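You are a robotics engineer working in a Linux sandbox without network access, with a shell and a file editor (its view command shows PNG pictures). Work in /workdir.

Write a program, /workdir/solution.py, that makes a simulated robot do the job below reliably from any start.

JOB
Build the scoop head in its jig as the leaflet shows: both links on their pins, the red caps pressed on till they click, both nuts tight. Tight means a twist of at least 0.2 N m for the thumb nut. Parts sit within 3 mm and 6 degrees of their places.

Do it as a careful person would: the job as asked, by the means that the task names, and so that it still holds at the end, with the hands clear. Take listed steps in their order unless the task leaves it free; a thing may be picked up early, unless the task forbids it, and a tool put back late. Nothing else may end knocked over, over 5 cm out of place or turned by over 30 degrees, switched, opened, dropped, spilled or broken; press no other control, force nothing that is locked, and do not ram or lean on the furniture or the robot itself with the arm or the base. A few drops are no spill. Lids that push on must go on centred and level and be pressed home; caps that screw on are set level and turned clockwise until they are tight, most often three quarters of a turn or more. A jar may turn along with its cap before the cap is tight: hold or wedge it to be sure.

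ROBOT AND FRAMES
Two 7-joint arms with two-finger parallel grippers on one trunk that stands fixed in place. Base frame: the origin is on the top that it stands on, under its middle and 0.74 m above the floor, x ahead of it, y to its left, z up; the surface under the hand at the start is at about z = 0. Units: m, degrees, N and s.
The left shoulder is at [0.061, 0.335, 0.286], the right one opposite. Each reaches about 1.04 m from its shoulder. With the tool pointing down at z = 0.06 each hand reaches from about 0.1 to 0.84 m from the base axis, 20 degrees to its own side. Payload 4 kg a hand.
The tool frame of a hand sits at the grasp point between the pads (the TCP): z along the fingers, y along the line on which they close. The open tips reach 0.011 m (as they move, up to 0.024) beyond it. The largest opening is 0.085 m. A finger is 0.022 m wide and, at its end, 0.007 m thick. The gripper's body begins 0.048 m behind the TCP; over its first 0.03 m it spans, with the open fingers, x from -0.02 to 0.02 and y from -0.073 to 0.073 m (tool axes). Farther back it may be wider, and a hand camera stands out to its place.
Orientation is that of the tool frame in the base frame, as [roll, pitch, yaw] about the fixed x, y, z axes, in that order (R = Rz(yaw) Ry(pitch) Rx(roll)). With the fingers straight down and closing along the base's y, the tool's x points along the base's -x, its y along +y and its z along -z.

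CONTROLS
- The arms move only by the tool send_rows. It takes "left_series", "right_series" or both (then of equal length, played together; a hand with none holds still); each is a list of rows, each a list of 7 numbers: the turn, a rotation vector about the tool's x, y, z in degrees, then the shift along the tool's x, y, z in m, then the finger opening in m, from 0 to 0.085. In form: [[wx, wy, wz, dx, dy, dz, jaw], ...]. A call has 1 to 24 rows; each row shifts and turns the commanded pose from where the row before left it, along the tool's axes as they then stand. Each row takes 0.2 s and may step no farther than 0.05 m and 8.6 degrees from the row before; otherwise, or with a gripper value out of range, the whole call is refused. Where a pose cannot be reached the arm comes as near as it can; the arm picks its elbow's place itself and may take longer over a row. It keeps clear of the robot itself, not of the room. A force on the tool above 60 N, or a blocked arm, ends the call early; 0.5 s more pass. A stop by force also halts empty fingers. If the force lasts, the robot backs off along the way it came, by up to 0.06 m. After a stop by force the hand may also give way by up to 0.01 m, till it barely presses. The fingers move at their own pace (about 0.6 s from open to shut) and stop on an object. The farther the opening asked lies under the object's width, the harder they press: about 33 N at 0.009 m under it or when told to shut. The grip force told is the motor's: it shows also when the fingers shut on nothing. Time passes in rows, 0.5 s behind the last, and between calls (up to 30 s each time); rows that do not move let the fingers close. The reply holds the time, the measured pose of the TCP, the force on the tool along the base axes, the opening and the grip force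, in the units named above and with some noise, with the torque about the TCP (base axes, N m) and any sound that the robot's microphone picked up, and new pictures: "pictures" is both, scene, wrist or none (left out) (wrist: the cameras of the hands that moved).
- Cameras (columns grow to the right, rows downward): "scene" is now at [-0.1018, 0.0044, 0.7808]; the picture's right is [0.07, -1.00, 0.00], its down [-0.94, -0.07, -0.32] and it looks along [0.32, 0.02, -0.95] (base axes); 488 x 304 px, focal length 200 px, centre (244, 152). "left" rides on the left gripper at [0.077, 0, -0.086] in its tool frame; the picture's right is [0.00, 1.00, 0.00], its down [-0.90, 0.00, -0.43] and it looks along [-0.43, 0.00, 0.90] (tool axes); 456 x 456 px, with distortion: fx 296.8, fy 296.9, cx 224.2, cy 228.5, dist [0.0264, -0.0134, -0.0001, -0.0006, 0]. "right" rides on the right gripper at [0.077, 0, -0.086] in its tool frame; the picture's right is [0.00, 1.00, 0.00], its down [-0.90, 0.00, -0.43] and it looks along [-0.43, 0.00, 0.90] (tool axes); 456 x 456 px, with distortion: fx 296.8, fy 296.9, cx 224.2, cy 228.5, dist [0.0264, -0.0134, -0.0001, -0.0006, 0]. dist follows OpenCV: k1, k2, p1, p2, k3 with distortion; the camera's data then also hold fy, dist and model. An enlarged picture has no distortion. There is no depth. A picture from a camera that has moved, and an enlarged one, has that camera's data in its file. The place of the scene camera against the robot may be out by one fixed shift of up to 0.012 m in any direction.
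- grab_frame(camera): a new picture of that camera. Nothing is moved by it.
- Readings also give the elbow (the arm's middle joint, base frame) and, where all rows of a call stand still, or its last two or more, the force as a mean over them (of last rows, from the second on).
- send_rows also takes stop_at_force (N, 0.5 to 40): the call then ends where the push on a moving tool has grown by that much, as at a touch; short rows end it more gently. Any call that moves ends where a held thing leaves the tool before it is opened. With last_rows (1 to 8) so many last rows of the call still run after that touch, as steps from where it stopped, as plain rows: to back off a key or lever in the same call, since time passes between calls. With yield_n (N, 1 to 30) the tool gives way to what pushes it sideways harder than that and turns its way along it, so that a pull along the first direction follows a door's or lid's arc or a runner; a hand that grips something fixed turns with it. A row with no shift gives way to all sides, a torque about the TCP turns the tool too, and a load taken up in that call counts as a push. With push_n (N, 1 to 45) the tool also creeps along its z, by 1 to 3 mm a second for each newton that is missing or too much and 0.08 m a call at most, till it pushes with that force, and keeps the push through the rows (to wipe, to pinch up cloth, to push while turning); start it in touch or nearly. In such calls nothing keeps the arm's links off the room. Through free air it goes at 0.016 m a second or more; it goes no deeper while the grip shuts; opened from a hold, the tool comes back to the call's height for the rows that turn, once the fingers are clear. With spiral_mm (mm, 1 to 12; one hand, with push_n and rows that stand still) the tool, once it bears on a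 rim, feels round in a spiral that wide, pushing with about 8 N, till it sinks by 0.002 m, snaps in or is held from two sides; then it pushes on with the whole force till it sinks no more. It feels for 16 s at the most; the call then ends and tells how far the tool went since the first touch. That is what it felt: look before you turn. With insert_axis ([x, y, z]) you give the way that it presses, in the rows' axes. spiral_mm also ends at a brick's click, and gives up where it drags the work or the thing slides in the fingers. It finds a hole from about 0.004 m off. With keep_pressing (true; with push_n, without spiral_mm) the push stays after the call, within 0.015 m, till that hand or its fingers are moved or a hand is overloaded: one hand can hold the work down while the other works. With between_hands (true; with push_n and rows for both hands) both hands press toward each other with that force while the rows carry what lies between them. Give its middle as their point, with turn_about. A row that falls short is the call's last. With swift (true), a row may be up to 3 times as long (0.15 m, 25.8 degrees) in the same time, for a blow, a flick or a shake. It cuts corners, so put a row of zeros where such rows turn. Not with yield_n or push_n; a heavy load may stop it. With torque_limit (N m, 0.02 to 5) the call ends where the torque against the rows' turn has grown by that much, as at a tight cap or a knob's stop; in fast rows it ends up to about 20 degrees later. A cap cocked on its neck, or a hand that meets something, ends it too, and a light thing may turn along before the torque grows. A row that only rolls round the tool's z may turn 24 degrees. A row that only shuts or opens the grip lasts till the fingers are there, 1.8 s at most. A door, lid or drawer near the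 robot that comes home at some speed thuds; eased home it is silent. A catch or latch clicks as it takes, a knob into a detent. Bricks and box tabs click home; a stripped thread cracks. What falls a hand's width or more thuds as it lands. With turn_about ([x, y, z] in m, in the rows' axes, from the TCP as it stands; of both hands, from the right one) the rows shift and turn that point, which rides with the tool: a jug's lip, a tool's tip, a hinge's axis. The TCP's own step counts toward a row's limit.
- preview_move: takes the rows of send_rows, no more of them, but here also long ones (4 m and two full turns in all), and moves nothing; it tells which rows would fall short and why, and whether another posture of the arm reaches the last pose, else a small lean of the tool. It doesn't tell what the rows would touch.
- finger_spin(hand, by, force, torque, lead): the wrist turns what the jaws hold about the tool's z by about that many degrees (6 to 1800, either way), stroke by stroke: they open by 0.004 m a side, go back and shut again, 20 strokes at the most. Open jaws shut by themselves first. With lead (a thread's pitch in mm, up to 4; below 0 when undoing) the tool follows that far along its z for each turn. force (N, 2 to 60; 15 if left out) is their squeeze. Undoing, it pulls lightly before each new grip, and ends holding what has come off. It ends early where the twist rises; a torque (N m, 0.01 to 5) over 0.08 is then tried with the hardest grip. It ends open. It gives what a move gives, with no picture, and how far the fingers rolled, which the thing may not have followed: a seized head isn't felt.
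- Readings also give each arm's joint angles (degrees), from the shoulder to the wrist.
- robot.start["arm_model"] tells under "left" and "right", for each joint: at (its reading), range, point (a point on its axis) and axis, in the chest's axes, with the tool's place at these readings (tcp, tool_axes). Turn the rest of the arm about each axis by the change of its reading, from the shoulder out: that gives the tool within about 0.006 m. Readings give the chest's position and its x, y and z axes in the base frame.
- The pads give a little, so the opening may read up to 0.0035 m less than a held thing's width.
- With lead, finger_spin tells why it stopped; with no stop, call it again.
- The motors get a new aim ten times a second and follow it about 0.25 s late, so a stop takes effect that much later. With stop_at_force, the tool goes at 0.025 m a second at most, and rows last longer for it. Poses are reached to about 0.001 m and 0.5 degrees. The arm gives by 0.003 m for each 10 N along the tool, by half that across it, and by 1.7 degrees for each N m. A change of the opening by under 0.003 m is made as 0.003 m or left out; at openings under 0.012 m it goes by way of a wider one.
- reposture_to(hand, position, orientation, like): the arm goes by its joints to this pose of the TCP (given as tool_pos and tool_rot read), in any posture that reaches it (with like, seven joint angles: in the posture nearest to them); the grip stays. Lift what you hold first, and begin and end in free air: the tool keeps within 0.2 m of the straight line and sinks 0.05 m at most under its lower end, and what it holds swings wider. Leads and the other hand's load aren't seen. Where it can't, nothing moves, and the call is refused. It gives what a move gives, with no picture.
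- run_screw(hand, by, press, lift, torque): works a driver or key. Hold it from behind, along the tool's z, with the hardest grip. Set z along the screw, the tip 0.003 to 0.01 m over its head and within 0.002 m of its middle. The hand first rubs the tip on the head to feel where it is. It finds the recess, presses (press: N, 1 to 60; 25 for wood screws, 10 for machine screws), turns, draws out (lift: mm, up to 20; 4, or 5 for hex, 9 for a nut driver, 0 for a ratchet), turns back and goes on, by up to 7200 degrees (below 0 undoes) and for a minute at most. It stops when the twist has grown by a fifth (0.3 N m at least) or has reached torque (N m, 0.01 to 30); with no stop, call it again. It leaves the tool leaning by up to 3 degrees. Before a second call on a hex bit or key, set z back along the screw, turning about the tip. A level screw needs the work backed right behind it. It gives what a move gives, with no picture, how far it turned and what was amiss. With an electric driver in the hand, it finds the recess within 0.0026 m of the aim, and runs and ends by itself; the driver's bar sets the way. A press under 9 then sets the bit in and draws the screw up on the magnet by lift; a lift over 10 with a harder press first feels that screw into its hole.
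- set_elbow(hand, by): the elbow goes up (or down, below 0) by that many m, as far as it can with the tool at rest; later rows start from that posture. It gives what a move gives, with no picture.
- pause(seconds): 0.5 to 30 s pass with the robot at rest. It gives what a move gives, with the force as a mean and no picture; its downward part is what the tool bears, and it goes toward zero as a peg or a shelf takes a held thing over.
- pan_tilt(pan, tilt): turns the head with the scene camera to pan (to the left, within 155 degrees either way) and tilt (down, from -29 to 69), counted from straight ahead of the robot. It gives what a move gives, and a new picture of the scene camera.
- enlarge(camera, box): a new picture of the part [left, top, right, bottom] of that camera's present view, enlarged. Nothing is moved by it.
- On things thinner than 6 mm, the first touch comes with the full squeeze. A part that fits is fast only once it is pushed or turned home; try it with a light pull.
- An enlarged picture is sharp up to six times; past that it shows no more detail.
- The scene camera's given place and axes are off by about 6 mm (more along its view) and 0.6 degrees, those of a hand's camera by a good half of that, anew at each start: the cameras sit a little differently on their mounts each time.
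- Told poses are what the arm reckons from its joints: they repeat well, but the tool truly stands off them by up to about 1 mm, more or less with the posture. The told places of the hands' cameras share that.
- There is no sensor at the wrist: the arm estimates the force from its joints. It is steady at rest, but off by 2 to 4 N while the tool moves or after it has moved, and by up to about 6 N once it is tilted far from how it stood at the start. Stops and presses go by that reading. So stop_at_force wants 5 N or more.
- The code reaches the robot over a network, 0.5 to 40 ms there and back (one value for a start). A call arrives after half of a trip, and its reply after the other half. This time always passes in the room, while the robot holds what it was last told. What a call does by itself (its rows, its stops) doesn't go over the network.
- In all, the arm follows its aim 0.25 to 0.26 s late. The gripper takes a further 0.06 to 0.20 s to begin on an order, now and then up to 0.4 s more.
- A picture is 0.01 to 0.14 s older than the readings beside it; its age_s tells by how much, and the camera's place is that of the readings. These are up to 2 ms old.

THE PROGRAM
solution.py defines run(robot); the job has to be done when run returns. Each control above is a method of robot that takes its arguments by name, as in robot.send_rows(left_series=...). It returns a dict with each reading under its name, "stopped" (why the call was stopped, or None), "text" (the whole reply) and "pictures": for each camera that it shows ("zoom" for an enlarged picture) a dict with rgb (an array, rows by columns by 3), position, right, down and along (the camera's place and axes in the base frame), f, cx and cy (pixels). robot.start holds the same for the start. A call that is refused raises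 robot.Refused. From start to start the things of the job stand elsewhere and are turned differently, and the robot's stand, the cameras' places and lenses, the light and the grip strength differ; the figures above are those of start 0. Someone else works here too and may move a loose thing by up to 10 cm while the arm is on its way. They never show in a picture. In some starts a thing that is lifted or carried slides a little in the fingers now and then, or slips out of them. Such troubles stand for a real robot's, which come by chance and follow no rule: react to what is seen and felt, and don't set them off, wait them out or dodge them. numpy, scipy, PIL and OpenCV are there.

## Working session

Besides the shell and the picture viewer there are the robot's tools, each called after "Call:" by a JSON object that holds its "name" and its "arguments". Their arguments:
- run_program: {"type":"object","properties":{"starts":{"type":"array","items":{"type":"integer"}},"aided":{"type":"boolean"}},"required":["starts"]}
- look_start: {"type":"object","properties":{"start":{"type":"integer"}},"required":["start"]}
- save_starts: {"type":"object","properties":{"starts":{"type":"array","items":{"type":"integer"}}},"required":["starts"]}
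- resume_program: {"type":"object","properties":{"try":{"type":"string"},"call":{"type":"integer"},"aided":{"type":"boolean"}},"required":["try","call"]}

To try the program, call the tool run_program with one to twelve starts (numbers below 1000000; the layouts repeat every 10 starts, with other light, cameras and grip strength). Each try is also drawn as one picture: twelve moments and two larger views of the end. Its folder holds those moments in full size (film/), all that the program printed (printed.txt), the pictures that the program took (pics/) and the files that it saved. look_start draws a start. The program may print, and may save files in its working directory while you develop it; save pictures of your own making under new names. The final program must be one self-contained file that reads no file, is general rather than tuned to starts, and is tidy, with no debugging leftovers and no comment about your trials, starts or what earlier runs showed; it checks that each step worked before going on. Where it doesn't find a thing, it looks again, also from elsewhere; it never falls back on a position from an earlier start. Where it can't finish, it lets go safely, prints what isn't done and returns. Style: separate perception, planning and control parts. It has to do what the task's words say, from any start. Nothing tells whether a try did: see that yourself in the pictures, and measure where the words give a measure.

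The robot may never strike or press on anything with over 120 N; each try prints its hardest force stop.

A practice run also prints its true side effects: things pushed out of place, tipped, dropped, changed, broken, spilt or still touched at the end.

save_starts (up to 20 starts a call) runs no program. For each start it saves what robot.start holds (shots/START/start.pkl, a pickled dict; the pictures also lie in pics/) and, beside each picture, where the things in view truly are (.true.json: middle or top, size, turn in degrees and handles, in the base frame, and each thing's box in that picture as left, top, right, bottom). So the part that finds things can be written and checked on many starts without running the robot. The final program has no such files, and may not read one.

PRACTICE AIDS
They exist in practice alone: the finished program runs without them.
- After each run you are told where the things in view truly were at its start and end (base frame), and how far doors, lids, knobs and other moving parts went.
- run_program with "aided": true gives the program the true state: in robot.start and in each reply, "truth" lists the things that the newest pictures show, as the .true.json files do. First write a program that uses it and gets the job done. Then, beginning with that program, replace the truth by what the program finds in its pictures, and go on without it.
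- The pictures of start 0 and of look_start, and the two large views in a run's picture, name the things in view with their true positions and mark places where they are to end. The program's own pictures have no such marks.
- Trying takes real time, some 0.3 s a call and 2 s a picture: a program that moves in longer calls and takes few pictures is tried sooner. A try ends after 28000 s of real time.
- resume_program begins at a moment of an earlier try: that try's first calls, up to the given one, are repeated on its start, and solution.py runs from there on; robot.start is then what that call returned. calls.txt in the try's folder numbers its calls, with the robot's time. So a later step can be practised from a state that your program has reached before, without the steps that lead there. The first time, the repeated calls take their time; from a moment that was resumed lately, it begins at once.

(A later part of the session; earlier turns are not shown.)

```bash
cd /workdir; cat dev/build.py; cat dev/cfg.py; cat dev/hook.py; ls; ls dev; cat dev/ed.py
```

```text
import glob,sys
def source(hook=None):
    s='\n\n'.join(open(f).read().rstrip('\n')+'\n' for f in sorted(glob.glob('/workdir/src/*.py')))
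    if hook: s+='\n\n'+'\n'.join(open(f'/workdir/dev/{h}.py').read() for h in hook)
    return s
if __name__=='__main__':
    open('/workdir/solution.py','w').write(source(sys.argv[1:]))
    open('/workdir/dev/sol.py','w').write(source())
import json,sys,subprocess
c=dict(trace='calibrate search look_at_part examine hand_over look_at_load choose pick put_down aim slide_on insert make_way lay_aside press seen_in_place stand_back'.split())
for a in sys.argv[1:]:
    k,v=a.split('=');c[k]=int(v) if v.isdigit() else v
json.dump(c,open('/workdir/dev/cfg.json','w'))
subprocess.run(['python3','/workdir/dev/build.py','hook'])
# ---------------- dev hook ----------------
import pickle, os, time, traceback, json, io, functools
np.set_printoptions(precision=2,suppress=True,linewidth=220,legacy='1.25')
CFG=json.load(open('/workdir/dev/cfg.json'))
_G=globals(); _T0=time.time(); _LOG=open('log.txt','w'); _N=[0]; _LAST={}; _SHOTS=[]; _TRUE={}
def log(*a): print(f'[{_N[0]} {time.time()-_T0:.0f}s t={_LAST.get("time",0):.0f}]',*a,file=_LOG,flush=True)
class Proxy:
    def __init__(s,r): s.__dict__['r']=r
    def __getattr__(s,n):
        f=getattr(s.r,n)
        if n in('start','Refused'): return f
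        def g(**k):
            _N[0]+=1
            try: r=f(**k)
            except Exception as e:
                log('  REFUSED',n,e); raise
            if 'time' in r: _LAST.update(r)
            tr=r.get('truth') or []
            if isinstance(tr,dict): tr=[t for k in tr.values() if isinstance(k,list) for t in k]
            for t in tr:
                if 'centre' not in t: continue
                c=np.array(t['centre'])*1000; old=_TRUE.setdefault(t['name'],[])
                if c[2]<90 and not any(math.dist(o[0],c)<4 and abs(o[1]-t.get('tilt',0))<8 for o in old):
                    old.append((c,t.get('tilt',0))); log('  TRUE',t['name'],c.round(1),'tilt',t.get('tilt'))
            if n not in('enlarge','grab_frame'):
                h='left' if 'left_series' in k or k.get('hand')=='left' else 'right'
                o={a:b for a,b in k.items() if a not in('left_series','right_series','hand','position','orientation','like')}
                rows=k.get(h+'_series')
                extra=[l for l in r['text'].split('\n') if l.strip() and not l.startswith(('time','left_','right_','chest','head pan'))]
                log('  .',n,h[0],len(rows) if rows else '',o or '',np.array(r[h+'_tool_pos'])*1000,np.array(r[h+'_tool_rot']),'w',round(r[h+'_width']*1000,1),'F',np.array(r[h+'_force']),'|',' '.join(extra)[:400])
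            return r
        return g
_SH={s.name:s for s in [JIG,BOARD,LEAFLET,*PARTS_LIST]}
class _P(pickle.Pickler):
    def persistent_id(s,o):
        if isinstance(o,Shape): return ('shape',o.name)
        if isinstance(o,Proxy): return ('robot','')
        if isinstance(o,type) and _G.get(o.__name__) is o and o.__module__==Job.__module__: return ('cls',o.__name__)
def _load(path,robot):
    class U(pickle.Unpickler):
        def persistent_load(s,p): return _SH[p[1]] if p[0]=='shape' else robot if p[0]=='robot' else _G[p[1]]
    return U(open(path,'rb')).load()
def save(name,obj): 
    os.makedirs('st',exist_ok=True); _P(open(f'st/{_N[0]:04d}_{name.replace(" ","_")}.pkl','wb')).dump(obj)
def desc(p): return f'({p[0,3]:.1f},{p[1,3]:.1f},{p[2,3]:.1f} yaw {yaw_of(p):.1f} lean {lean_of(p):.1f})'
def overlay(v,things,name):
    k=1.5 if len(v.rgb)<600 else 1
    im=cv2.resize(v.rgb,None,fx=k,fy=k,interpolation=cv2.INTER_CUBIC);im=(255*(im/255.)**.7).astype(np.uint8)
    for t in things:
        eye=carry(inv(t.pose),v.eye);e=t.shape.edges_from(eye);e=e[~t.shape.solids.grown(-.15).hide(eye,e[:,:3])]
        P=carry(t.pose,e[:,:3]);P=P[~balls_hide(v.robot_balls,v.eye,P)]
        for u in v.project(P):
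            if abs(u).max()<4000: cv2.circle(im,(int(((u[0]+.5)*k-.5)*16),int(((u[1]+.5)*k-.5)*16)),16,(255,0,255),-1,cv2.LINE_AA,4)
    os.makedirs('ov',exist_ok=True); cv2.imwrite(f'ov/{v.n:04d}_{name.replace(" ","_")}.png',im[...,::-1])
_vinit=View.__init__
def _vi(s,*a):
    _vinit(s,*a); s.n=_N[0]
    if CFG.get('views',1): save('view',dict(s.__dict__))
View.__init__=_vi
_fit=fit_edges; _QUIET=[0]
def fit_edges(views,shape,guess,prior,reach,others=Solids()):
    f=_fit(views,shape,guess,prior,reach,others)
    if not _QUIET[0]:
        log('    fit',shape.name,[v.n for v in views],desc(f.pose),'d',to_step(inv(guess)@f.pose),'sup',round(f.support,2))
        for v in views[-1:]: overlay(v,[Thing(shape,f.pose)],shape.name)
        if CFG.get('views',1): save('fit_'+shape.name,([v.n for v in views],shape,guess,prior,reach,others.pieces,f.pose))
    return f
_upd=Scene.update
def _u(s,v):
    _QUIET[0]+=1; t=time.time(); _upd(s,v); _QUIET[0]-=1
    log('  update',round(time.time()-t,1),'s','; '.join(f'{t.shape.name} {t.centre[0]:.0f},{t.centre[1]:.0f},{t.pose[2,3]:.0f}' for t in s.loose)); overlay(v,s.loose+s.assembly(),'scene')
Scene.update=_u
def trace(cls,name,show=lambda r:''):
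    f=getattr(cls,name)
    @functools.wraps(f)
    def g(s,*a,**k):
        t=time.time(); log(name,*[getattr(x,'name',None) or (desc(x) if isinstance(x,np.ndarray) and x.shape==(4,4) else '') for x in a])
        try: r=f(s,*a,**k)
        except (Trouble,GiveUp) as e:
            if not getattr(e,'logged',0): log('  !!',type(e).__name__,e); e.logged=1
            raise
        x=show(r)
        if x: log(f'  {name} ->',x,f'{time.time()-t:.1f}s')
        return r
    setattr(cls,name,g)
def dplan(r):
    h,p=r; return f'{h.name} {p.part.shape.name} at {desc(p.part.pose)} grasp {desc(p.grasp)} open {p.opening} merit {p.merit:.0f} direct {p.direct} onward {p.onward is not None} rest {lean_of(p.hold.rest):.0f} goal {desc(p.goal)}'
for n in CFG.get('trace',[]):
    if hasattr(Job,n): trace(Job,n,dplan if n=='choose' else lambda r:str(r) if isinstance(r,(bool,float,np.floating)) else '')
_cal=calibrate
def calibrate(m,s):
    r=_cal(m,s); log('  calib',*([to_step(inv(m)@r[0]),desc(r[1]),[to_step(inv(r[1])@t@r[0]@inv(t@m)@f.pose) for t,f in s]] if r else ['FAILED'])); return r
def quiet(name,show):
    f=_G[name]
    def g(*a,**k):
        _QUIET[0]+=1
        try: r=f(*a,**k)
        finally: _QUIET[0]-=1
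        if not _QUIET[0]:
            views,shape,guess=show(*a)
            log('    '+name,shape.name,[v.n for v in views],desc(r.pose),'d',to_step(inv(guess)@r.pose),'sup',round(r.support,2)); overlay(views[0],[Thing(shape,r.pose)],shape.name)
            if CFG.get('views',1): save(name+'_'+shape.name,([v.n for v in views],shape,guess,r.pose))
        return r
    _G[name]=g
quiet('fit_loose',lambda vs,p,o:(vs,p.shape,p.pose))
quiet('fit_fallen',lambda vs,sh,m,*a:(vs[::-1],sh,shift(*m)))
_sus=Scene.suspects
def _s(s,v,sh):
    _QUIET[0]+=1; t=time.time(); r=_sus(s,v,sh); _QUIET[0]-=1
    log('  suspects',v.n,round(time.time()-t,1),'s',[f'{t.centre.round()} {lean_of(t.pose):.0f}' for t in r]); overlay(v,r,'suspects'); return r
Scene.suspects=_s
_fly=Hand.fly; _RNG=np.random.default_rng(); _DROP={}
def _fl(s,route,room):
    if s.held and route and CFG.get('drop') and _LAST.get('step') not in _DROP:
        _DROP[_LAST['step']]=d=(_RNG.random()*100<CFG['drop']) if not CFG.get('only') else any(x in _LAST['step'] for x in CFG['only'].split(','))
        if d:
            P=[p for leg in route for p in leg]; k=int(_RNG.integers(len(P)))+1
            for i in range(0,k,14): s.follow(P[i:min(k,i+14)])
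            log('=== INJECT DROP',s.held.shape.name,desc(s.tool))
            s.set_opening(min(85,s.hold.width+14)); s.set_opening(0); s.check_load()
    return _fly(s,route,room)
Hand.fly=_fl
quiet('fit_held',lambda v,h,t:([v],h.shape,t@h.pose))
quiet('best_fit',lambda vs,sh,gs,*a:(vs,sh,gs[0]))
_do=Job.do
class Halt(BaseException): pass
def _d(s,step):
    save('job_'+step.name,s); log('=== STEP',step.name); _LAST['step']=step.name
    if step.name==CFG.get('stop'): raise Halt
    try: return _do(s,step)
    except (Trouble,GiveUp) as e:
        if not getattr(e,'logged',0): log('  !!',type(e).__name__,e)
        raise
    except Exception:
        log('  !! CRASH',traceback.format_exc()); raise
Job.do=_d
_fin=Job.put_in
def _f(s,hand,step,seat):
    save('held_'+step.name,(s,hand,step.name,seat))
    if step.name==CFG.get('hold'): raise Halt
    return _fin(s,hand,step,seat)
Job.put_in=_f
_tidy=Hand.tidy_posture
def _t(s,room):
    p=s.model.posture(s.tool)
    if 0: log('    drift',np.round(s.joints-p),'q',np.round(s.joints),'elbow',round(math.dist(s.elbow,s.model.frames(p)[0])))
    return _tidy(s,room)
Hand.tidy_posture=_t
def run(robot):
    robot=Proxy(robot)
    try:
        if CFG.get('resume'):
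            _N[0]=int(os.path.basename(CFG['resume'])[:4]); job=_load(CFG['resume'],robot)
            if isinstance(job,tuple):
                job,hand,name,seat=job; step=[x for x in leaflet_steps() if x.name==name][0]
                _G.update(hand=hand,step=step,seat=seat)
                if not CFG.get('exec'):
                    try: job.put_in(hand,step,seat)
                    except Trouble: job.recover()
        else: job=Job(robot)
        if CFG.get('exec'): exec(open(CFG['exec']).read(),{**_G,'job':job,'robot':robot})
        else: job.run()
    except Halt: print('halt')
    except Exception:
        log(traceback.format_exc()); print(traceback.format_exc()[-500:])
    print('calls',_N[0],'real',round(time.time()-_T0),'sim',_LAST.get('time'))
dev
pics
runs
shots
solution.py
src
start0
_e.py
_t.py
base.py
build.py
cache_0.pkl
cache_1.pkl
cache_10.pkl
cache_11.pkl
cache_12.pkl
cache_13.pkl
cache_14.pkl
cache_15.pkl
cache_16.pkl
cache_17.pkl
cache_18.pkl
cache_19.pkl
cache_2.pkl
cache_20.pkl
cache_21.pkl
cache_22.pkl
cache_23.pkl
cache_24.pkl
cache_25.pkl
cache_26.pkl
cache_27.pkl
cache_28.pkl
cache_29.pkl
cache_3.pkl
cache_30.pkl
cache_31.pkl
cache_32.pkl
cache_33.pkl
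cache_34.pkl
cache_35.pkl
cache_36.pkl
cache_37.pkl
cache_5.pkl
cache_6.pkl
cache_7.pkl
cache_8.pkl
cache_9.pkl
cfg.json
cfg.py
colstat.py
dbg.py
drops.py
dry.py
dry_scenes.pkl
ed.py
exams.py
fp.pkl
fp.py
fp2.py
hook.py
jigfit.pkl
jigfit2.pkl
lg.sh
m_jig.py
m_jig2.py
m_parts.py
m_parts2.py
meas.py
mont.py
o.txt
o2.txt
off.py
scenes.pkl
sol.py
src_024
src_025
src_025b
src_028
src_mid
t1.py
t3.sh
t_drop.py
t_plan.py
t_scene.py
t_sus.py
t_take.py
top.py
tri.py
x1.py
def sub(f,a,b):
    f='/workdir/src/'+[x for x in __import__('os').listdir('/workdir/src') if x.startswith(f)][0]
    s=open(f).read(); assert s.count(a)==1,(f,a,s.count(a)); open(f,'w').write(s.replace(a,b))
def cut(f,a,b,new):
    f='/workdir/src/'+[x for x in __import__('os').listdir('/workdir/src') if x.startswith(f)][0]
    s=open(f).read(); assert s.count(a)==1,(f,a,s.count(a)); i=s.index(a); j=s.index(b,i+1) if b else len(s); open(f,'w').write(s[:i]+new+s[j:])
```

```bash
cd /workdir; cat dev/dry.py; cat dev/off.py; cat dev/lg.sh
```

```text
"""dry run of the job's planning, with true poses in place of pictures"""
import os; os.environ['OMP_NUM_THREADS']='1'; os.environ['OPENBLAS_NUM_THREADS']='1'
from off import *
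from top import top
import sol,copy,traceback,types
def base_scenes():
    f='/workdir/dev/dry_scenes.pkl'
    if not os.path.exists(f):
        out={}
        for s in range(10):
            st,v=mosaic(10+s);sc=Scene(v);sc.update(v)
            st={k:x for k,x in st.items()}; st['pictures']={k:{**p,'rgb':np.zeros((456,1))} for k,p in st['pictures'].items()}
            out[s]=(st,sc.table.pose,sc.table.half,sc.leaflet.pose,sc.jig.pose,[(t.shape.name,t.pose) for t in sc.loose],v.pose)
        pickle.dump(out,open(f,'wb'))
    return pickle.load(open(f,'rb'))
B=base_scenes()
class TooLong(BaseException): pass
class World:
    def __init__(w,i,j,seed):
        w.rng=rng=np.random.default_rng(seed); w.start,tp,half,lp,jp,_,w.head=copy.deepcopy(B[i])
        w.table=Table(tp,half);w.leaflet=Thing(LEAFLET,lp);w.jig=Thing(JIG,jp)
        things=[Thing(SH[n],jp@inv(B[j][4])@p) for n,p in B[j][5]]
        w.things=[]
        for t in sorted(things,key=lambda t:-t.shape.radius):
            if i==j or (t.pose[2,3]<5 and w.ok(t)): w.things.append(t)
            elif t.pose[2,3]>5 and any(o.shape in(BOARD,COVER) and o.solids.distance([(*t.centre[:2],4)])[0]<0 for o in w.things): w.things.append(t)
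        for sh,n in PARTS_LIST.items():
            while sum(t.shape is sh for t in w.things)<n:
                r,a=rng.uniform(150,480),rng.uniform(0,360)
                t=Thing(sh,flat(*carry(jp@turn(2,a),(r,0,0))[:2],0,rng.uniform(0,360)))
                if w.ok(t): w.things.append(t)
        if 100<=seed<200:
            for t in w.things:
                if not t.shape.symmetry and rng.random()<.3 and t.pose[2,3]<5: t.pose=shift(*t.pose[:2,3])@tipped(t.shape,turn(2,rng.uniform(0,360))@turn(1,180 if t.shape is NUT else 90))
        w.pdrop=0 if seed<200 else .025 if seed==200 else .06;w.drops=[];w.want=0;w.time=0;w.calls=0;w.events=[]
    def ok(w,t):
        p=carry(t.pose,t.shape.corners)*(1,1,0)+(0,0,4)
        p=np.r_[p,carry(t.pose,t.shape.marks)*(1,1,0)+(0,0,4)]
        if w.table.inset(p).min()<30 or np.hypot(*t.centre[:2])>800 or (w.leaflet.solids.hide(w.head[:3,3],p)).any(): return False
        if solids_of([w.jig,w.leaflet]+[o for o in w.things if o is not t]).distance(p).min()<22: return False
        return ball_gap(np.c_[p,np.zeros(len(p))],np.r_[[(0,0,0,112),(60,330,0,77),(60,-330,0,77)]])>0
def drop(w,t,fitted):
    rng=w.rng;c=t.centre
    others=solids_of([w.jig,w.leaflet]+w.things+fitted)
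    for _ in range(500):
        R=np.eye(4);R[:3,:3]=t.shape.rests[rng.integers(len(t.shape.rests))] if rng.random()<.4 else turn(0,180*rng.integers(2))[:3,:3]
        if t.shape is SLIDER and R[2,2]<-.9: R=turn(1,4.4)@R if 0 else R
        p=tipped(t.shape,turn(2,rng.uniform(0,360))@R@shift(*-t.shape.centre));p=shift(*(c[:2]+rng.normal(0,80,2)))@p
        if t.shape.reversible and lean_of(p)>90: p=p@t.shape.half_turns[0]
        for z in (0,15.7,21.4):
            t.pose=raised(p,z);P=carry(t.pose,np.r_[t.shape.corners,t.shape.marks])
            under=w.jig.solids.distance([(*t.centre[:2],z-1)])[0]<0
            if (z==0 or under) and others.distance(P).min()>-.01 and w.table.inset(P).min()>5 and ball_gap(np.c_[P,0*P[:,0]],np.r_[[(0,0,0,55),(60,330,0,55),(60,-330,0,55)]])>0:
                w.things.append(t);w.drops.append(f'{t.shape.name}@{t.centre[0]:.0f},{t.centre[1]:.0f},{z:.0f}/{lean_of(t.pose):.0f}');return
def install(w,verbose):
    def hread(s,r):
        if hasattr(s,'tool'): return
        _read(s,r)
    def send(s,steps,**o):
        for st in steps:
            s.tool=s.tool@from_step(st); w.time+=.2
            if s.model.slack(s.tool)<-6: w.events.append(f'unreachable {s.name} {desc(s.tool)} {s.model.slack(s.tool):.0f}')
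        w.time+=.6;w.calls+=1
        if w.time>1100+500*len(w.drops): raise TooLong
        q=s.model.posture(s.tool)
        if q is not None: s.joints=q;s.elbow=s.model.frames(q)[0]
        ball=np.r_[s.model.limb_balls(s.tool,s.elbow)[2:],carry_balls(s.tool,s.outline)]
        if getattr(s.rig.other(s),'held',None) and s.held: ball=ball[:-len(s.held.shape.balls)]
        ob=s.rig.other(s).body
        if s.rig.other(s).held: ob=ob[:-len(s.rig.other(s).held.shape.balls)]
        g=min(ball_gap(ball,ob),ball_gap(ball,MAST),(w.leaflet.solids.distance(ball[:,:3])-ball[:,3]).min())
        if g<0: w.events.append(f'collision {s.name} {desc(s.tool)} {g:.0f}')
        if s.opening==0 and (w.want or getattr(s,'got',None)):
            o=s.rig.other(s)
            if getattr(s,'got',None) and not getattr(o,'got',None) and s.tool[2,3]>60 and len(steps)>3 and not o and 0: pass
            if getattr(s,'got',None):
                if not getattr(o,'got',None) and lowest(s.tool,s.outline)>100 and w.rng.random()<w.pdrop and len(w.drops)<3:
                    t,rel=s.got;s.got=None;t.pose=s.tool@rel;s.width=0;drop(w,t,w.job.scene.assembly())
                    if verbose: print('   DROP',w.drops[-1])
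            elif getattr(o,'got',None):
                s.got=(o.got[0],inv(s.tool)@o.tool@o.got[1]);s.width=w.want;w.handovers+=1
            else:
                t=min((t for t in w.things if t.shape.grip),key=lambda t:t.solids.distance([carry(s.tool,(0,0,22))])[0])
                s.got=(t,inv(s.tool)@t.pose);w.things.remove(t);s.width=w.want
        else:
            if getattr(s,'got',None):
                t,rel=s.got;s.got=None;t.pose=s.tool@rel
                if getattr(s.rig.other(s),'got',None): s.width=s.opening;return {'stopped':None}
                if carry(t.pose,t.shape.corners)[:,2].min()<12: t.pose=tipped(t.shape,t.pose) if lean_of(t.pose)>8 else flat(*t.pose[:2,3],0,yaw_of(t.pose))
                if t.centre[2]<35 and w.jig.solids.distance([t.centre*(1,1,0)+(0,0,5)])[0]>0: w.things.append(t)
            s.width=s.opening
        return {'stopped':None}
    def fview(eye,pose,balls,test):
        v=types.SimpleNamespace(eye=eye,pose=pose,blank_out=lambda *a:None)
        v.shows=lambda P:test(P)&~balls_hide(balls,eye,P)&~w.leaflet.solids.hide(eye,P); return v
    def picture(s,target=None,half=0):
        cam=s.tool@s.mount
        def test(P):
            x=carry(inv(cam),P);return (abs(x[:,:2]).max(1)<.76*x[:,2])&(x[:,2]<600)
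        return fview(cam[:3,3],cam,np.r_[MAST,s.model.column,s.rig.other(s).body,carry_balls(s.tool,finger_balls(s.width))],test)
    def overview(s): return fview(w.head[:3,3],w.head,np.concatenate([MAST[:-3][MAST[:-3,2]<700]]+[h.body for h in s.hands]),lambda P:np.ones(len(P),bool))
    def sinit(s,v):
        s.table,s.leaflet,s.jig,s.loose,s.fitted,s.decoys=w.table,w.leaflet,Thing(JIG,w.jig.pose.copy()),[],{},[]
        s.astray=set();s.misses=[];s.cells=s.table.grid(20);s.seen,s.bare=np.zeros((2,len(s.cells)),bool)
    def update(s,v):
        vis=lambda t:v.shows(carry(t.pose,t.shape.marks)).mean()
        same=lambda a,b,d:a.shape is b.shape and math.dist(a.centre,b.centre)<d
        kept=[t for t in s.loose if t.sure and (vis(t)<.3 or any(same(t,x,6) for x in w.things))]
        found=[Thing(t.shape,t.pose.copy()) for t in w.things if vis(t)>.6 and not (t.shape.symmetry and t.toppled) and w.jig.solids.distance([(*t.centre[:2],5)])[0]>0 and not any(same(t,x,6) for x in kept)]
        s.loose=kept+[t for t in s.loose if not t.sure and vis(t)<.95 and not any(same(f,t,25+t.shape.radius/2) for f in found)]+found
        placed=[p.shape for p in s.fitted.values()]
        for sh,n in {**PARTS_LIST,BOARD:2}.items():
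            for st in s.of_kind(sh)[::-1][n-placed.count(sh):]: s.loose.remove(st)
        shown=v.shows(s.cells);s.seen|=shown&np.all([v.shows(s.cells+(*d,10)) for d in circle(0,0,22,4)],0)
        s.bare[shown]=solids_of(w.things+[w.jig,w.leaflet]).distance(s.cells[shown]+(0,0,3))>9
    def suspects(s,v,shape):
        return [Thing(t.shape,t.pose.copy()) for t in w.things if t.shape is shape and (v.shows(carry(t.pose,t.shape.marks))&~solids_of(s.assembly()).grown(-1).hide(v.eye,carry(t.pose,t.shape.marks))).mean()>.6]
    sol.Scene.suspects=suspects;sol.colours_show=lambda *a:True;sol.is_gone=lambda *a:False
    def look_at_part(s,hand,plan):
        if w.rng.random()<w.pmove:
            t=min(w.things,key=lambda t:math.dist(t.centre,plan.part.centre));old=t.pose
            if t.pose[2,3]<5 and not (t.shape is COVER and any(3<o.pose[2,3]<12 for o in w.things)):
                t.pose=shift(*w.rng.uniform(-70,70,2))@old@turn(2,w.rng.uniform(-20,20))
                if not w.ok(t): t.pose=old
        return _lap(s,hand,plan)
    H=sol.Hand;H.read=hread;H.send=send;H.picture=picture;H.tidy_posture=lambda s,r:True
    H.spin=lambda s,t:(s.release(12),t)[1]
    sol.Rig.overview=overview;sol.Rig.heard_click=lambda s:True
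    sol.Scene.__init__=sinit;sol.Scene.update=update
    sol.fit_edges=lambda v,sh,g,*a:Fit(g,np.eye(6),1.0)
    def fl(v,p,o):
        t=min((t for t in w.things if t.shape is p.shape),key=lambda t:math.dist(t.centre,p.centre),default=None)
        return Fit(t.pose.copy(),np.eye(6),1.0) if t and math.dist(t.centre,p.centre)<12 else Fit(p.pose,np.eye(6),0)
    sol.fit_fallen=lambda v,sh,m,*a:fl(v,Thing(sh,shift(*m-sh.centre)),None)
    def fl2(v,p,o):
        f=fl(v,p,o);return f if p.sure or lean_of(f.pose)<8 else Fit(p.pose,np.eye(6),0.5)
    sol.fit_loose=fl2
    def take(s,shape,hold,grasp):
        w.want=hold.width-1
        try: _take(s,shape,hold,grasp)
        finally: w.want=0
    H.take=take
    sol.search_colours=lambda *a:w.jig.pose;sol.colour_match=lambda *a:(1,1);sol.calibrate=lambda m,s:(m,w.jig.pose.copy())
    H.lower=lambda s,by,f,stride=5:(s.line(raised(s.tool,-by),stride),False)[1]
    sol.Worker.look_at_part=look_at_part
    def choose(s,*a,**k):
        r=_choose(s,*a,**k);h,p=r
        if verbose: print(f'   {w.time:.0f}s choose {h.name} {p.part.shape.name} {desc(p.part.pose)} grasp {desc(p.grasp)} merit {p.merit:.0f} direct {p.direct} onward {p.onward is not None}')
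        w.staged+=.5*(not p.direct);w.narrow+=s.margin<10;return r
    sol.Worker.choose=choose
    def examine(s,h,p):
        try: return _ex(s,h,p)
        except Trouble as e:
            if verbose: print('   examine',h.name,p.shape.name,p.centre,e)
            raise
    sol.Worker.examine=examine
    for n in ('verify',):
        if hasattr(sol.Job,n): setattr(sol.Job,n,lambda *a:True)
_take=sol.Hand.take;_read=sol.Hand.read;_lap=sol.Worker.look_at_part;_choose=sol.Worker.choose
_ex=sol.Worker.examine;_do=sol.Job.do
def do(s,step):
    try: return _do(s,step)
    except (Trouble,GiveUp): raise
    except Exception: sol.print(traceback.format_exc()[-700:]); raise
sol.Job.do=do
def dry(i,j,seed=0,verbose=False,pmove=.2):
    w=World(i,j,seed);w.pmove=pmove;w.staged=w.narrow=w.handovers=0;install(w,verbose);out=[]
    sol.print=lambda *a:(out.append(' '.join(map(str,a))),verbose and print('>>',*a))
    t=time.process_time();w.job=job=sol.Job(types.SimpleNamespace(start=w.start))
    import signal
    def alarm(n,f):
        w.events.insert(0,'CPU '+'<'.join(x.name for x in traceback.extract_stack(f)[::-1] if 'sol.py' in x.filename)[-200:]);raise TooLong
    signal.signal(signal.SIGALRM,alarm);signal.alarm(150)
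    try: job.run()
    except TooLong: out.append('Stopped: too long at '+str(len(job.scene.fitted)))
    except Exception: out.append(traceback.format_exc()[-600:])
    signal.alarm(0);ok=out[-1].startswith('The scoop')
    msgs=[m for k,m in enumerate(out[:-1]) if 'not where' not in m and 'slipped' not in m and m not in out[:k]]
    print(i,j,seed,'OK ' if ok else 'FAIL',f'sim {w.time:.0f} cpu {time.process_time()-t:.0f} staged {w.staged} narrow {w.narrow} ho {w.handovers}',*w.drops,msgs[:4] or '',w.events[:2] or '','' if ok else [m for m in out if m.startswith(('Stopped','Traceback'))][0][-400:].split('Not done')[0],flush=True)
    return w,job,ok
def _d(a): return dry(*a)[2]
if __name__=='__main__':
    from multiprocessing import Pool
    a=sys.argv[1:]
    if a[0]=='same': L=[(i,i,int(a[1])) for i in range(10)]
    elif a[0]=='mix':
        r=np.random.default_rng(int(a[1]));L=[(k%10,int(r.integers(10)),int(a[1])) for k in range(int(a[2]))]
    else:
        w,job,ok=dry(*map(int,a),verbose=True)
        sheet([top(job.scene,[(h.model,h.tool) for h in job.rig.hands],k=.55,extra=w.things)],c=1);sys.exit()
    with Pool(2) as p: R=p.map(_d,L,1)
    print(sum(R),'of',len(R))
"""offline helpers"""
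import pickle,sys,time,numpy as np,cv2
sys.path.insert(0,'/workdir/dev')
from sol import *
np.set_printoptions(precision=1,suppress=True,linewidth=200,legacy='1.25')
def tool_of(r,h):
    T=shift(*np.array(r[h+'_tool_pos'])*1000);T[:3,:3]=Rotation.from_euler('xyz',r[h+'_tool_rot'],degrees=True).as_matrix();return T
def cam_of(p):
    T=shift(*np.array(p['position'])*1000);U,_,V=np.linalg.svd(np.array([p['right'],p['down'],p['along']]).T);T[:3,:3]=U@V;return T
ARMS={h:ArmModel(h,(60,y,286)) for h,y in(('left',330),('right',-330))}
def robot_balls(st):
    b=[MAST]
    for h,a in ARMS.items():
        T=tool_of(st,h);b+=[a.column,a.limb_balls(T,np.array(st[h+'_elbow'])*1000),carry_balls(T,hand_balls(st[h+'_width']*1000))]
    return np.concatenate(b)
def mosaic(s):
    st,t=pickle.load(open(f'/workdir/runs/011_start{s}/tiles.pkl','rb'))
    im=np.vstack([np.hstack([z['rgb'] for z in t[4*r:4*r+4]]) for r in range(4)])
    return st,View(im,cam_of(t[0]),t[0]['f'],(t[0]['cx']-.5,t[0]['cy']-.5),table_colour(im),robot_balls(st)+(0,0,0,8))
PAL=[(BLUE,(60,90,140)),(NEUTRAL,(130,130,130)),(WOOD,(170,130,80)),(PALE,(230,230,230)),(DARK,(20,20,20)),(GREEN,(0,200,0)),(ORANGE,(255,120,0)),(RED,(255,0,0)),(YELLOW,(255,255,0)),(BLOCKED,(90,0,90))]
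def flagpic(v):
    o=np.zeros(v.rgb.shape,np.uint8);o[:]=(0,255,255)
    for f,c in PAL:o[v.flags&f>0]=c
    return o
def draw(v,things,im=None,k=1,col=(255,0,255),label=True):
    if im is None:
        im=cv2.resize(v.rgb,None,fx=k,fy=k,interpolation=cv2.INTER_CUBIC);im=(255*(im/255.)**.7).astype(np.uint8)
    for t in things:
        eye=carry(inv(t.pose),v.eye);e=t.shape.edges_from(eye);e=e[~t.shape.solids.grown(-.15).hide(eye,e[:,:3])]
        for u in v.project(carry(t.pose,e[:,:3])):
            if abs(u).max()<4000: cv2.circle(im,(int(((u[0]+.5)*k-.5)*16),int(((u[1]+.5)*k-.5)*16)),16,col,-1,cv2.LINE_AA,4)
        u=v.project(t.centre)*k
        if label and abs(u).max()<4000: cv2.putText(im,t.shape.name,(int(u[0])+12,int(u[1])-12),0,.5,(255,255,0),1)
    return im
def sheet(ims,out='/workdir/pics/a.png',c=2,w=None):
    ims=[cv2.resize(i,(w,int(w*i.shape[0]/i.shape[1])),interpolation=cv2.INTER_AREA) if w else i for i in ims]
    H=max(i.shape[0] for i in ims);W=max(i.shape[1] for i in ims)
    ims=[np.pad(i,((0,H-i.shape[0]),(0,W-i.shape[1]),(0,0))) for i in ims]
    while len(ims)%c: ims.append(ims[0]*0)
    cv2.imwrite(out,np.vstack([np.hstack(ims[i:i+c]) for i in range(0,len(ims),c)])[...,::-1])
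import sol,glob,os
SH={s.name:s for s in [JIG,BOARD,LEAFLET,*PARTS_LIST]}
def load(path):
    class U(pickle.Unpickler):
        def persistent_load(s,p): return SH[p[1]] if p[0]=='shape' else None if p[0]=='robot' else getattr(sol,p[1])
    return U(open(path,'rb')).load()
def rundir(r): return sorted(glob.glob(f'/workdir/runs/{r}*'))[0]
def view(r,n):
    d=load(f'{rundir(r)}/st/{n:04d}_view.pkl');return View(d['rgb'],d['pose'],d['focal'],d['centre'],d['table'],d['robot_balls'])
def desc(p): return f'({p[0,3]:.1f},{p[1,3]:.1f},{p[2,3]:.1f} yaw {yaw_of(p):.1f} lean {lean_of(p):.1f})'
def crop(v,p,half,size=400,gamma=.7):
    p=np.array(p,float);u=v.project(p);s=v.scale(p)*half;k=size/2/s
    im=cv2.warpAffine(v.rgb,np.array([[k,0,size/2-u[0]*k],[0,k,size/2-u[1]*k]]),(size,size),flags=cv2.INTER_CUBIC)
    return (255*(im/255.)**gamma).astype(np.uint8)
def views_of(r): return [int(os.path.basename(f)[:4]) for f in sorted(glob.glob(rundir(r)+'/st/*_view.pkl'))]
def seen_in(r,p,first=0,last=9999,least=0):
    out=[]
    for n in views_of(r):
        if first<=n<=last:
            v=view(r,n);p=np.array(p,float)
            if v.contains(v.project(p),15) and v.scale(p)>least and not balls_hide(v.robot_balls,v.eye,p[None])[0]: out.append((n,v))
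    return out
def tag(im,t): return cv2.putText(np.ascontiguousarray(im),str(t),(4,16),0,.55,(0,255,0),1)
#!/bin/bash
# lg.sh RUN [from] [to] : log without joint hints
f=$(ls -d /workdir/runs/$1* | head -1)/log.txt
sed -e 's/\(left\|right\) joints allow a turn about the tool.s z of: \[[^]]*\]//; s/ \+/ /g; s/send_rows/sr/; s/stop_at_force/saf/; s/| *$//' $f | awk -v a=${2:-0} -v b=${3:-99999} '{ if (match($0,/^\[[0-9]+/)) n=substr($0,2,RLENGTH-1)+0; if (n>=a && n<=b) print }' | cut -c1-${W:-260}
```

```bash
cd /workdir; W=220 dev/lg.sh 029_start59 | grep 'STEP\|!!\|heard' | head -50; for s in 53 54 57; do echo == $s; W=220 dev/lg.sh 029_start$s | grep 'STEP\|!!\|heard'; done
```

```text
[16 9s t=0] === STEP left jaw
[54 76s t=59] === STEP right jaw
[80 111s t=87] === STEP front bush
[123 184s t=154] === STEP back bush
[173 257s t=217] === STEP slider
[203 297s t=256] === STEP left link
[248 350s t=307] === STEP right link
[382 598s t=459] !! Trouble the right link did not go on
[393 620s t=478] === STEP right link
[488 792s t=570] !! Trouble the right link did not go on
[499 815s t=587] === STEP right link
[600 990s t=683] === STEP left cap
[641 1079s t=728] . sr l 4 {'saf': 12} [264.1 56.6 97.7] [179.8 -0.6 -89.9] w 13.5 F [-4. -3.7 15.4] | heard: snap
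[646 1086s t=732] === STEP right cap
[671 1139s t=771] . sr r 4 {'saf': 12} [192.3 52.9 97.9] [-180. -0.3 -75. ] w 14.0 F [-1.2 -2.5 0.3] | heard: snap stopped in row 4 (right hand): the force on the tool changed by as much as was asked; the commanded pose 
[676 1145s t=775] === STEP cover
[699 1183s t=803] === STEP front nut
[726 1447s t=1013] === STEP back nut
== 53
[16 9s t=0] === STEP left jaw
[52 75s t=59] === STEP right jaw
[79 113s t=90] === STEP front bush
[106 153s t=122] === STEP back bush
[152 227s t=183] === STEP slider
[186 278s t=227] === STEP left link
[234 340s t=285] === STEP right link
[285 406s t=345] === STEP left cap
[308 435s t=373] !! Trouble the cap shifted in the fingers
[322 469s t=397] === STEP left cap
[349 524s t=432] . sr r 5 {'saf': 8} [446.6 -36.8 97.7] [180. -0.3 -75.2] w 14.1 F [0.8 1.8 0.3] | heard: snap stopped in row 5 (right hand): the force on the tool changed by as much as was asked; the commanded pose now 
[354 529s t=436] === STEP right cap
[399 611s t=490] . sr r 4 {'saf': 12} [ 447.1 -109.4 98. ] [-179.7 -0.4 -0.1] w 13.7 F [-1.8 -0.1 8.8] | heard: snap
[404 617s t=494] === STEP cover
[431 658s t=527] === STEP front nut
[475 922s t=773] === STEP back nut
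[475 924s t=773] !! Trouble no way was found to take the nut
[475 924s t=773] === STEP back nut
[495 949s t=788] !! Trouble the nut is not where it seemed to be
[520 1013s t=836] !! Trouble the nut is not where it seemed to be
== 54
[16 9s t=0] === STEP left jaw
[53 69s t=54] === STEP right jaw
[82 109s t=88] === STEP front bush
[108 145s t=116] === STEP back bush
[131 184s t=147] === STEP slider
[170 249s t=206] === STEP left link
[215 313s t=270] === STEP right link
[249 359s t=320] . sr l 7 [ 284. -324.4 137.8] [179.9 0. -30. ] w 0.0 F [ 0.3 -1.5 0.7] | heard: thud stopped in row 7 (left hand): the held thing left the tool; the commanded pose is now the measured one
[249 359s t=320] !! Trouble the link slipped out
[249 359s t=320] === STEP right link
[285 405s t=356] !! Trouble the link does not lie as it did
[287 407s t=358] === STEP right link
[344 501s t=428] === STEP left cap
[356 521s t=442] !! Trouble the cap shifted in the fingers
[368 543s t=459] === STEP left cap
[374 549s t=461] !! Trouble the cap is not where it seemed to be
[374 549s t=461] === STEP left cap
[380 571s t=474] !! Trouble the cap does not lie as it did
[385 581s t=484] === STEP left cap
[392 594s t=493] !! Trouble the cap is not where it seemed to be
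[392 594s t=493] === STEP left cap
[437 676s t=550] . sr l 4 {'saf': 12} [ 264.8 -146.2 97.7] [-179.9 -0.4 -90.1] w 13.7 F [-0.6 0.7 11.6] | heard: snap
[442 683s t=555] === STEP right cap
[543 879s t=710] . sr l 4 {'saf': 12} [ 191.8 -148.9 101.2] [180. 0.5 -90.4] w 14.1 F [-1.5 4.9 16.2] | heard: snap
[548 885s t=714] === STEP cover
[575 921s t=744] === STEP front nut
[626 1253s t=993] === STEP back nut
[636 1272s t=1012] !! Trouble the nut is not where it seemed to be
[636 1272s t=1012] === STEP back nut
== 57
[16 9s t=0] === STEP left jaw
[89 132s t=116] === STEP right jaw
[117 172s t=148] === STEP front bush
[142 210s t=181] === STEP back bush
[203 306s t=268] === STEP slider
[246 357s t=315] === STEP left link
[279 398s t=357] === STEP right link
[328 486s t=422] === STEP left cap
[383 587s t=492] . sr l 4 {'saf': 12} [ 262.7 -245.8 95.9] [179.5 -0.2 -90.6] w 13.6 F [-0.8 6.5 10.6] | heard: snap
[388 593s t=497] === STEP right cap
[449 710s t=591] . sr l 4 {'saf': 12} [ 190.4 -247.8 97.6] [180. 0.1 -90.1] w 13.6 F [ 0.1 6. 12. ] | heard: snap
[454 717s t=597] === STEP cover
[481 759s t=629] === STEP front nut
[526 1092s t=903] === STEP back nut
```

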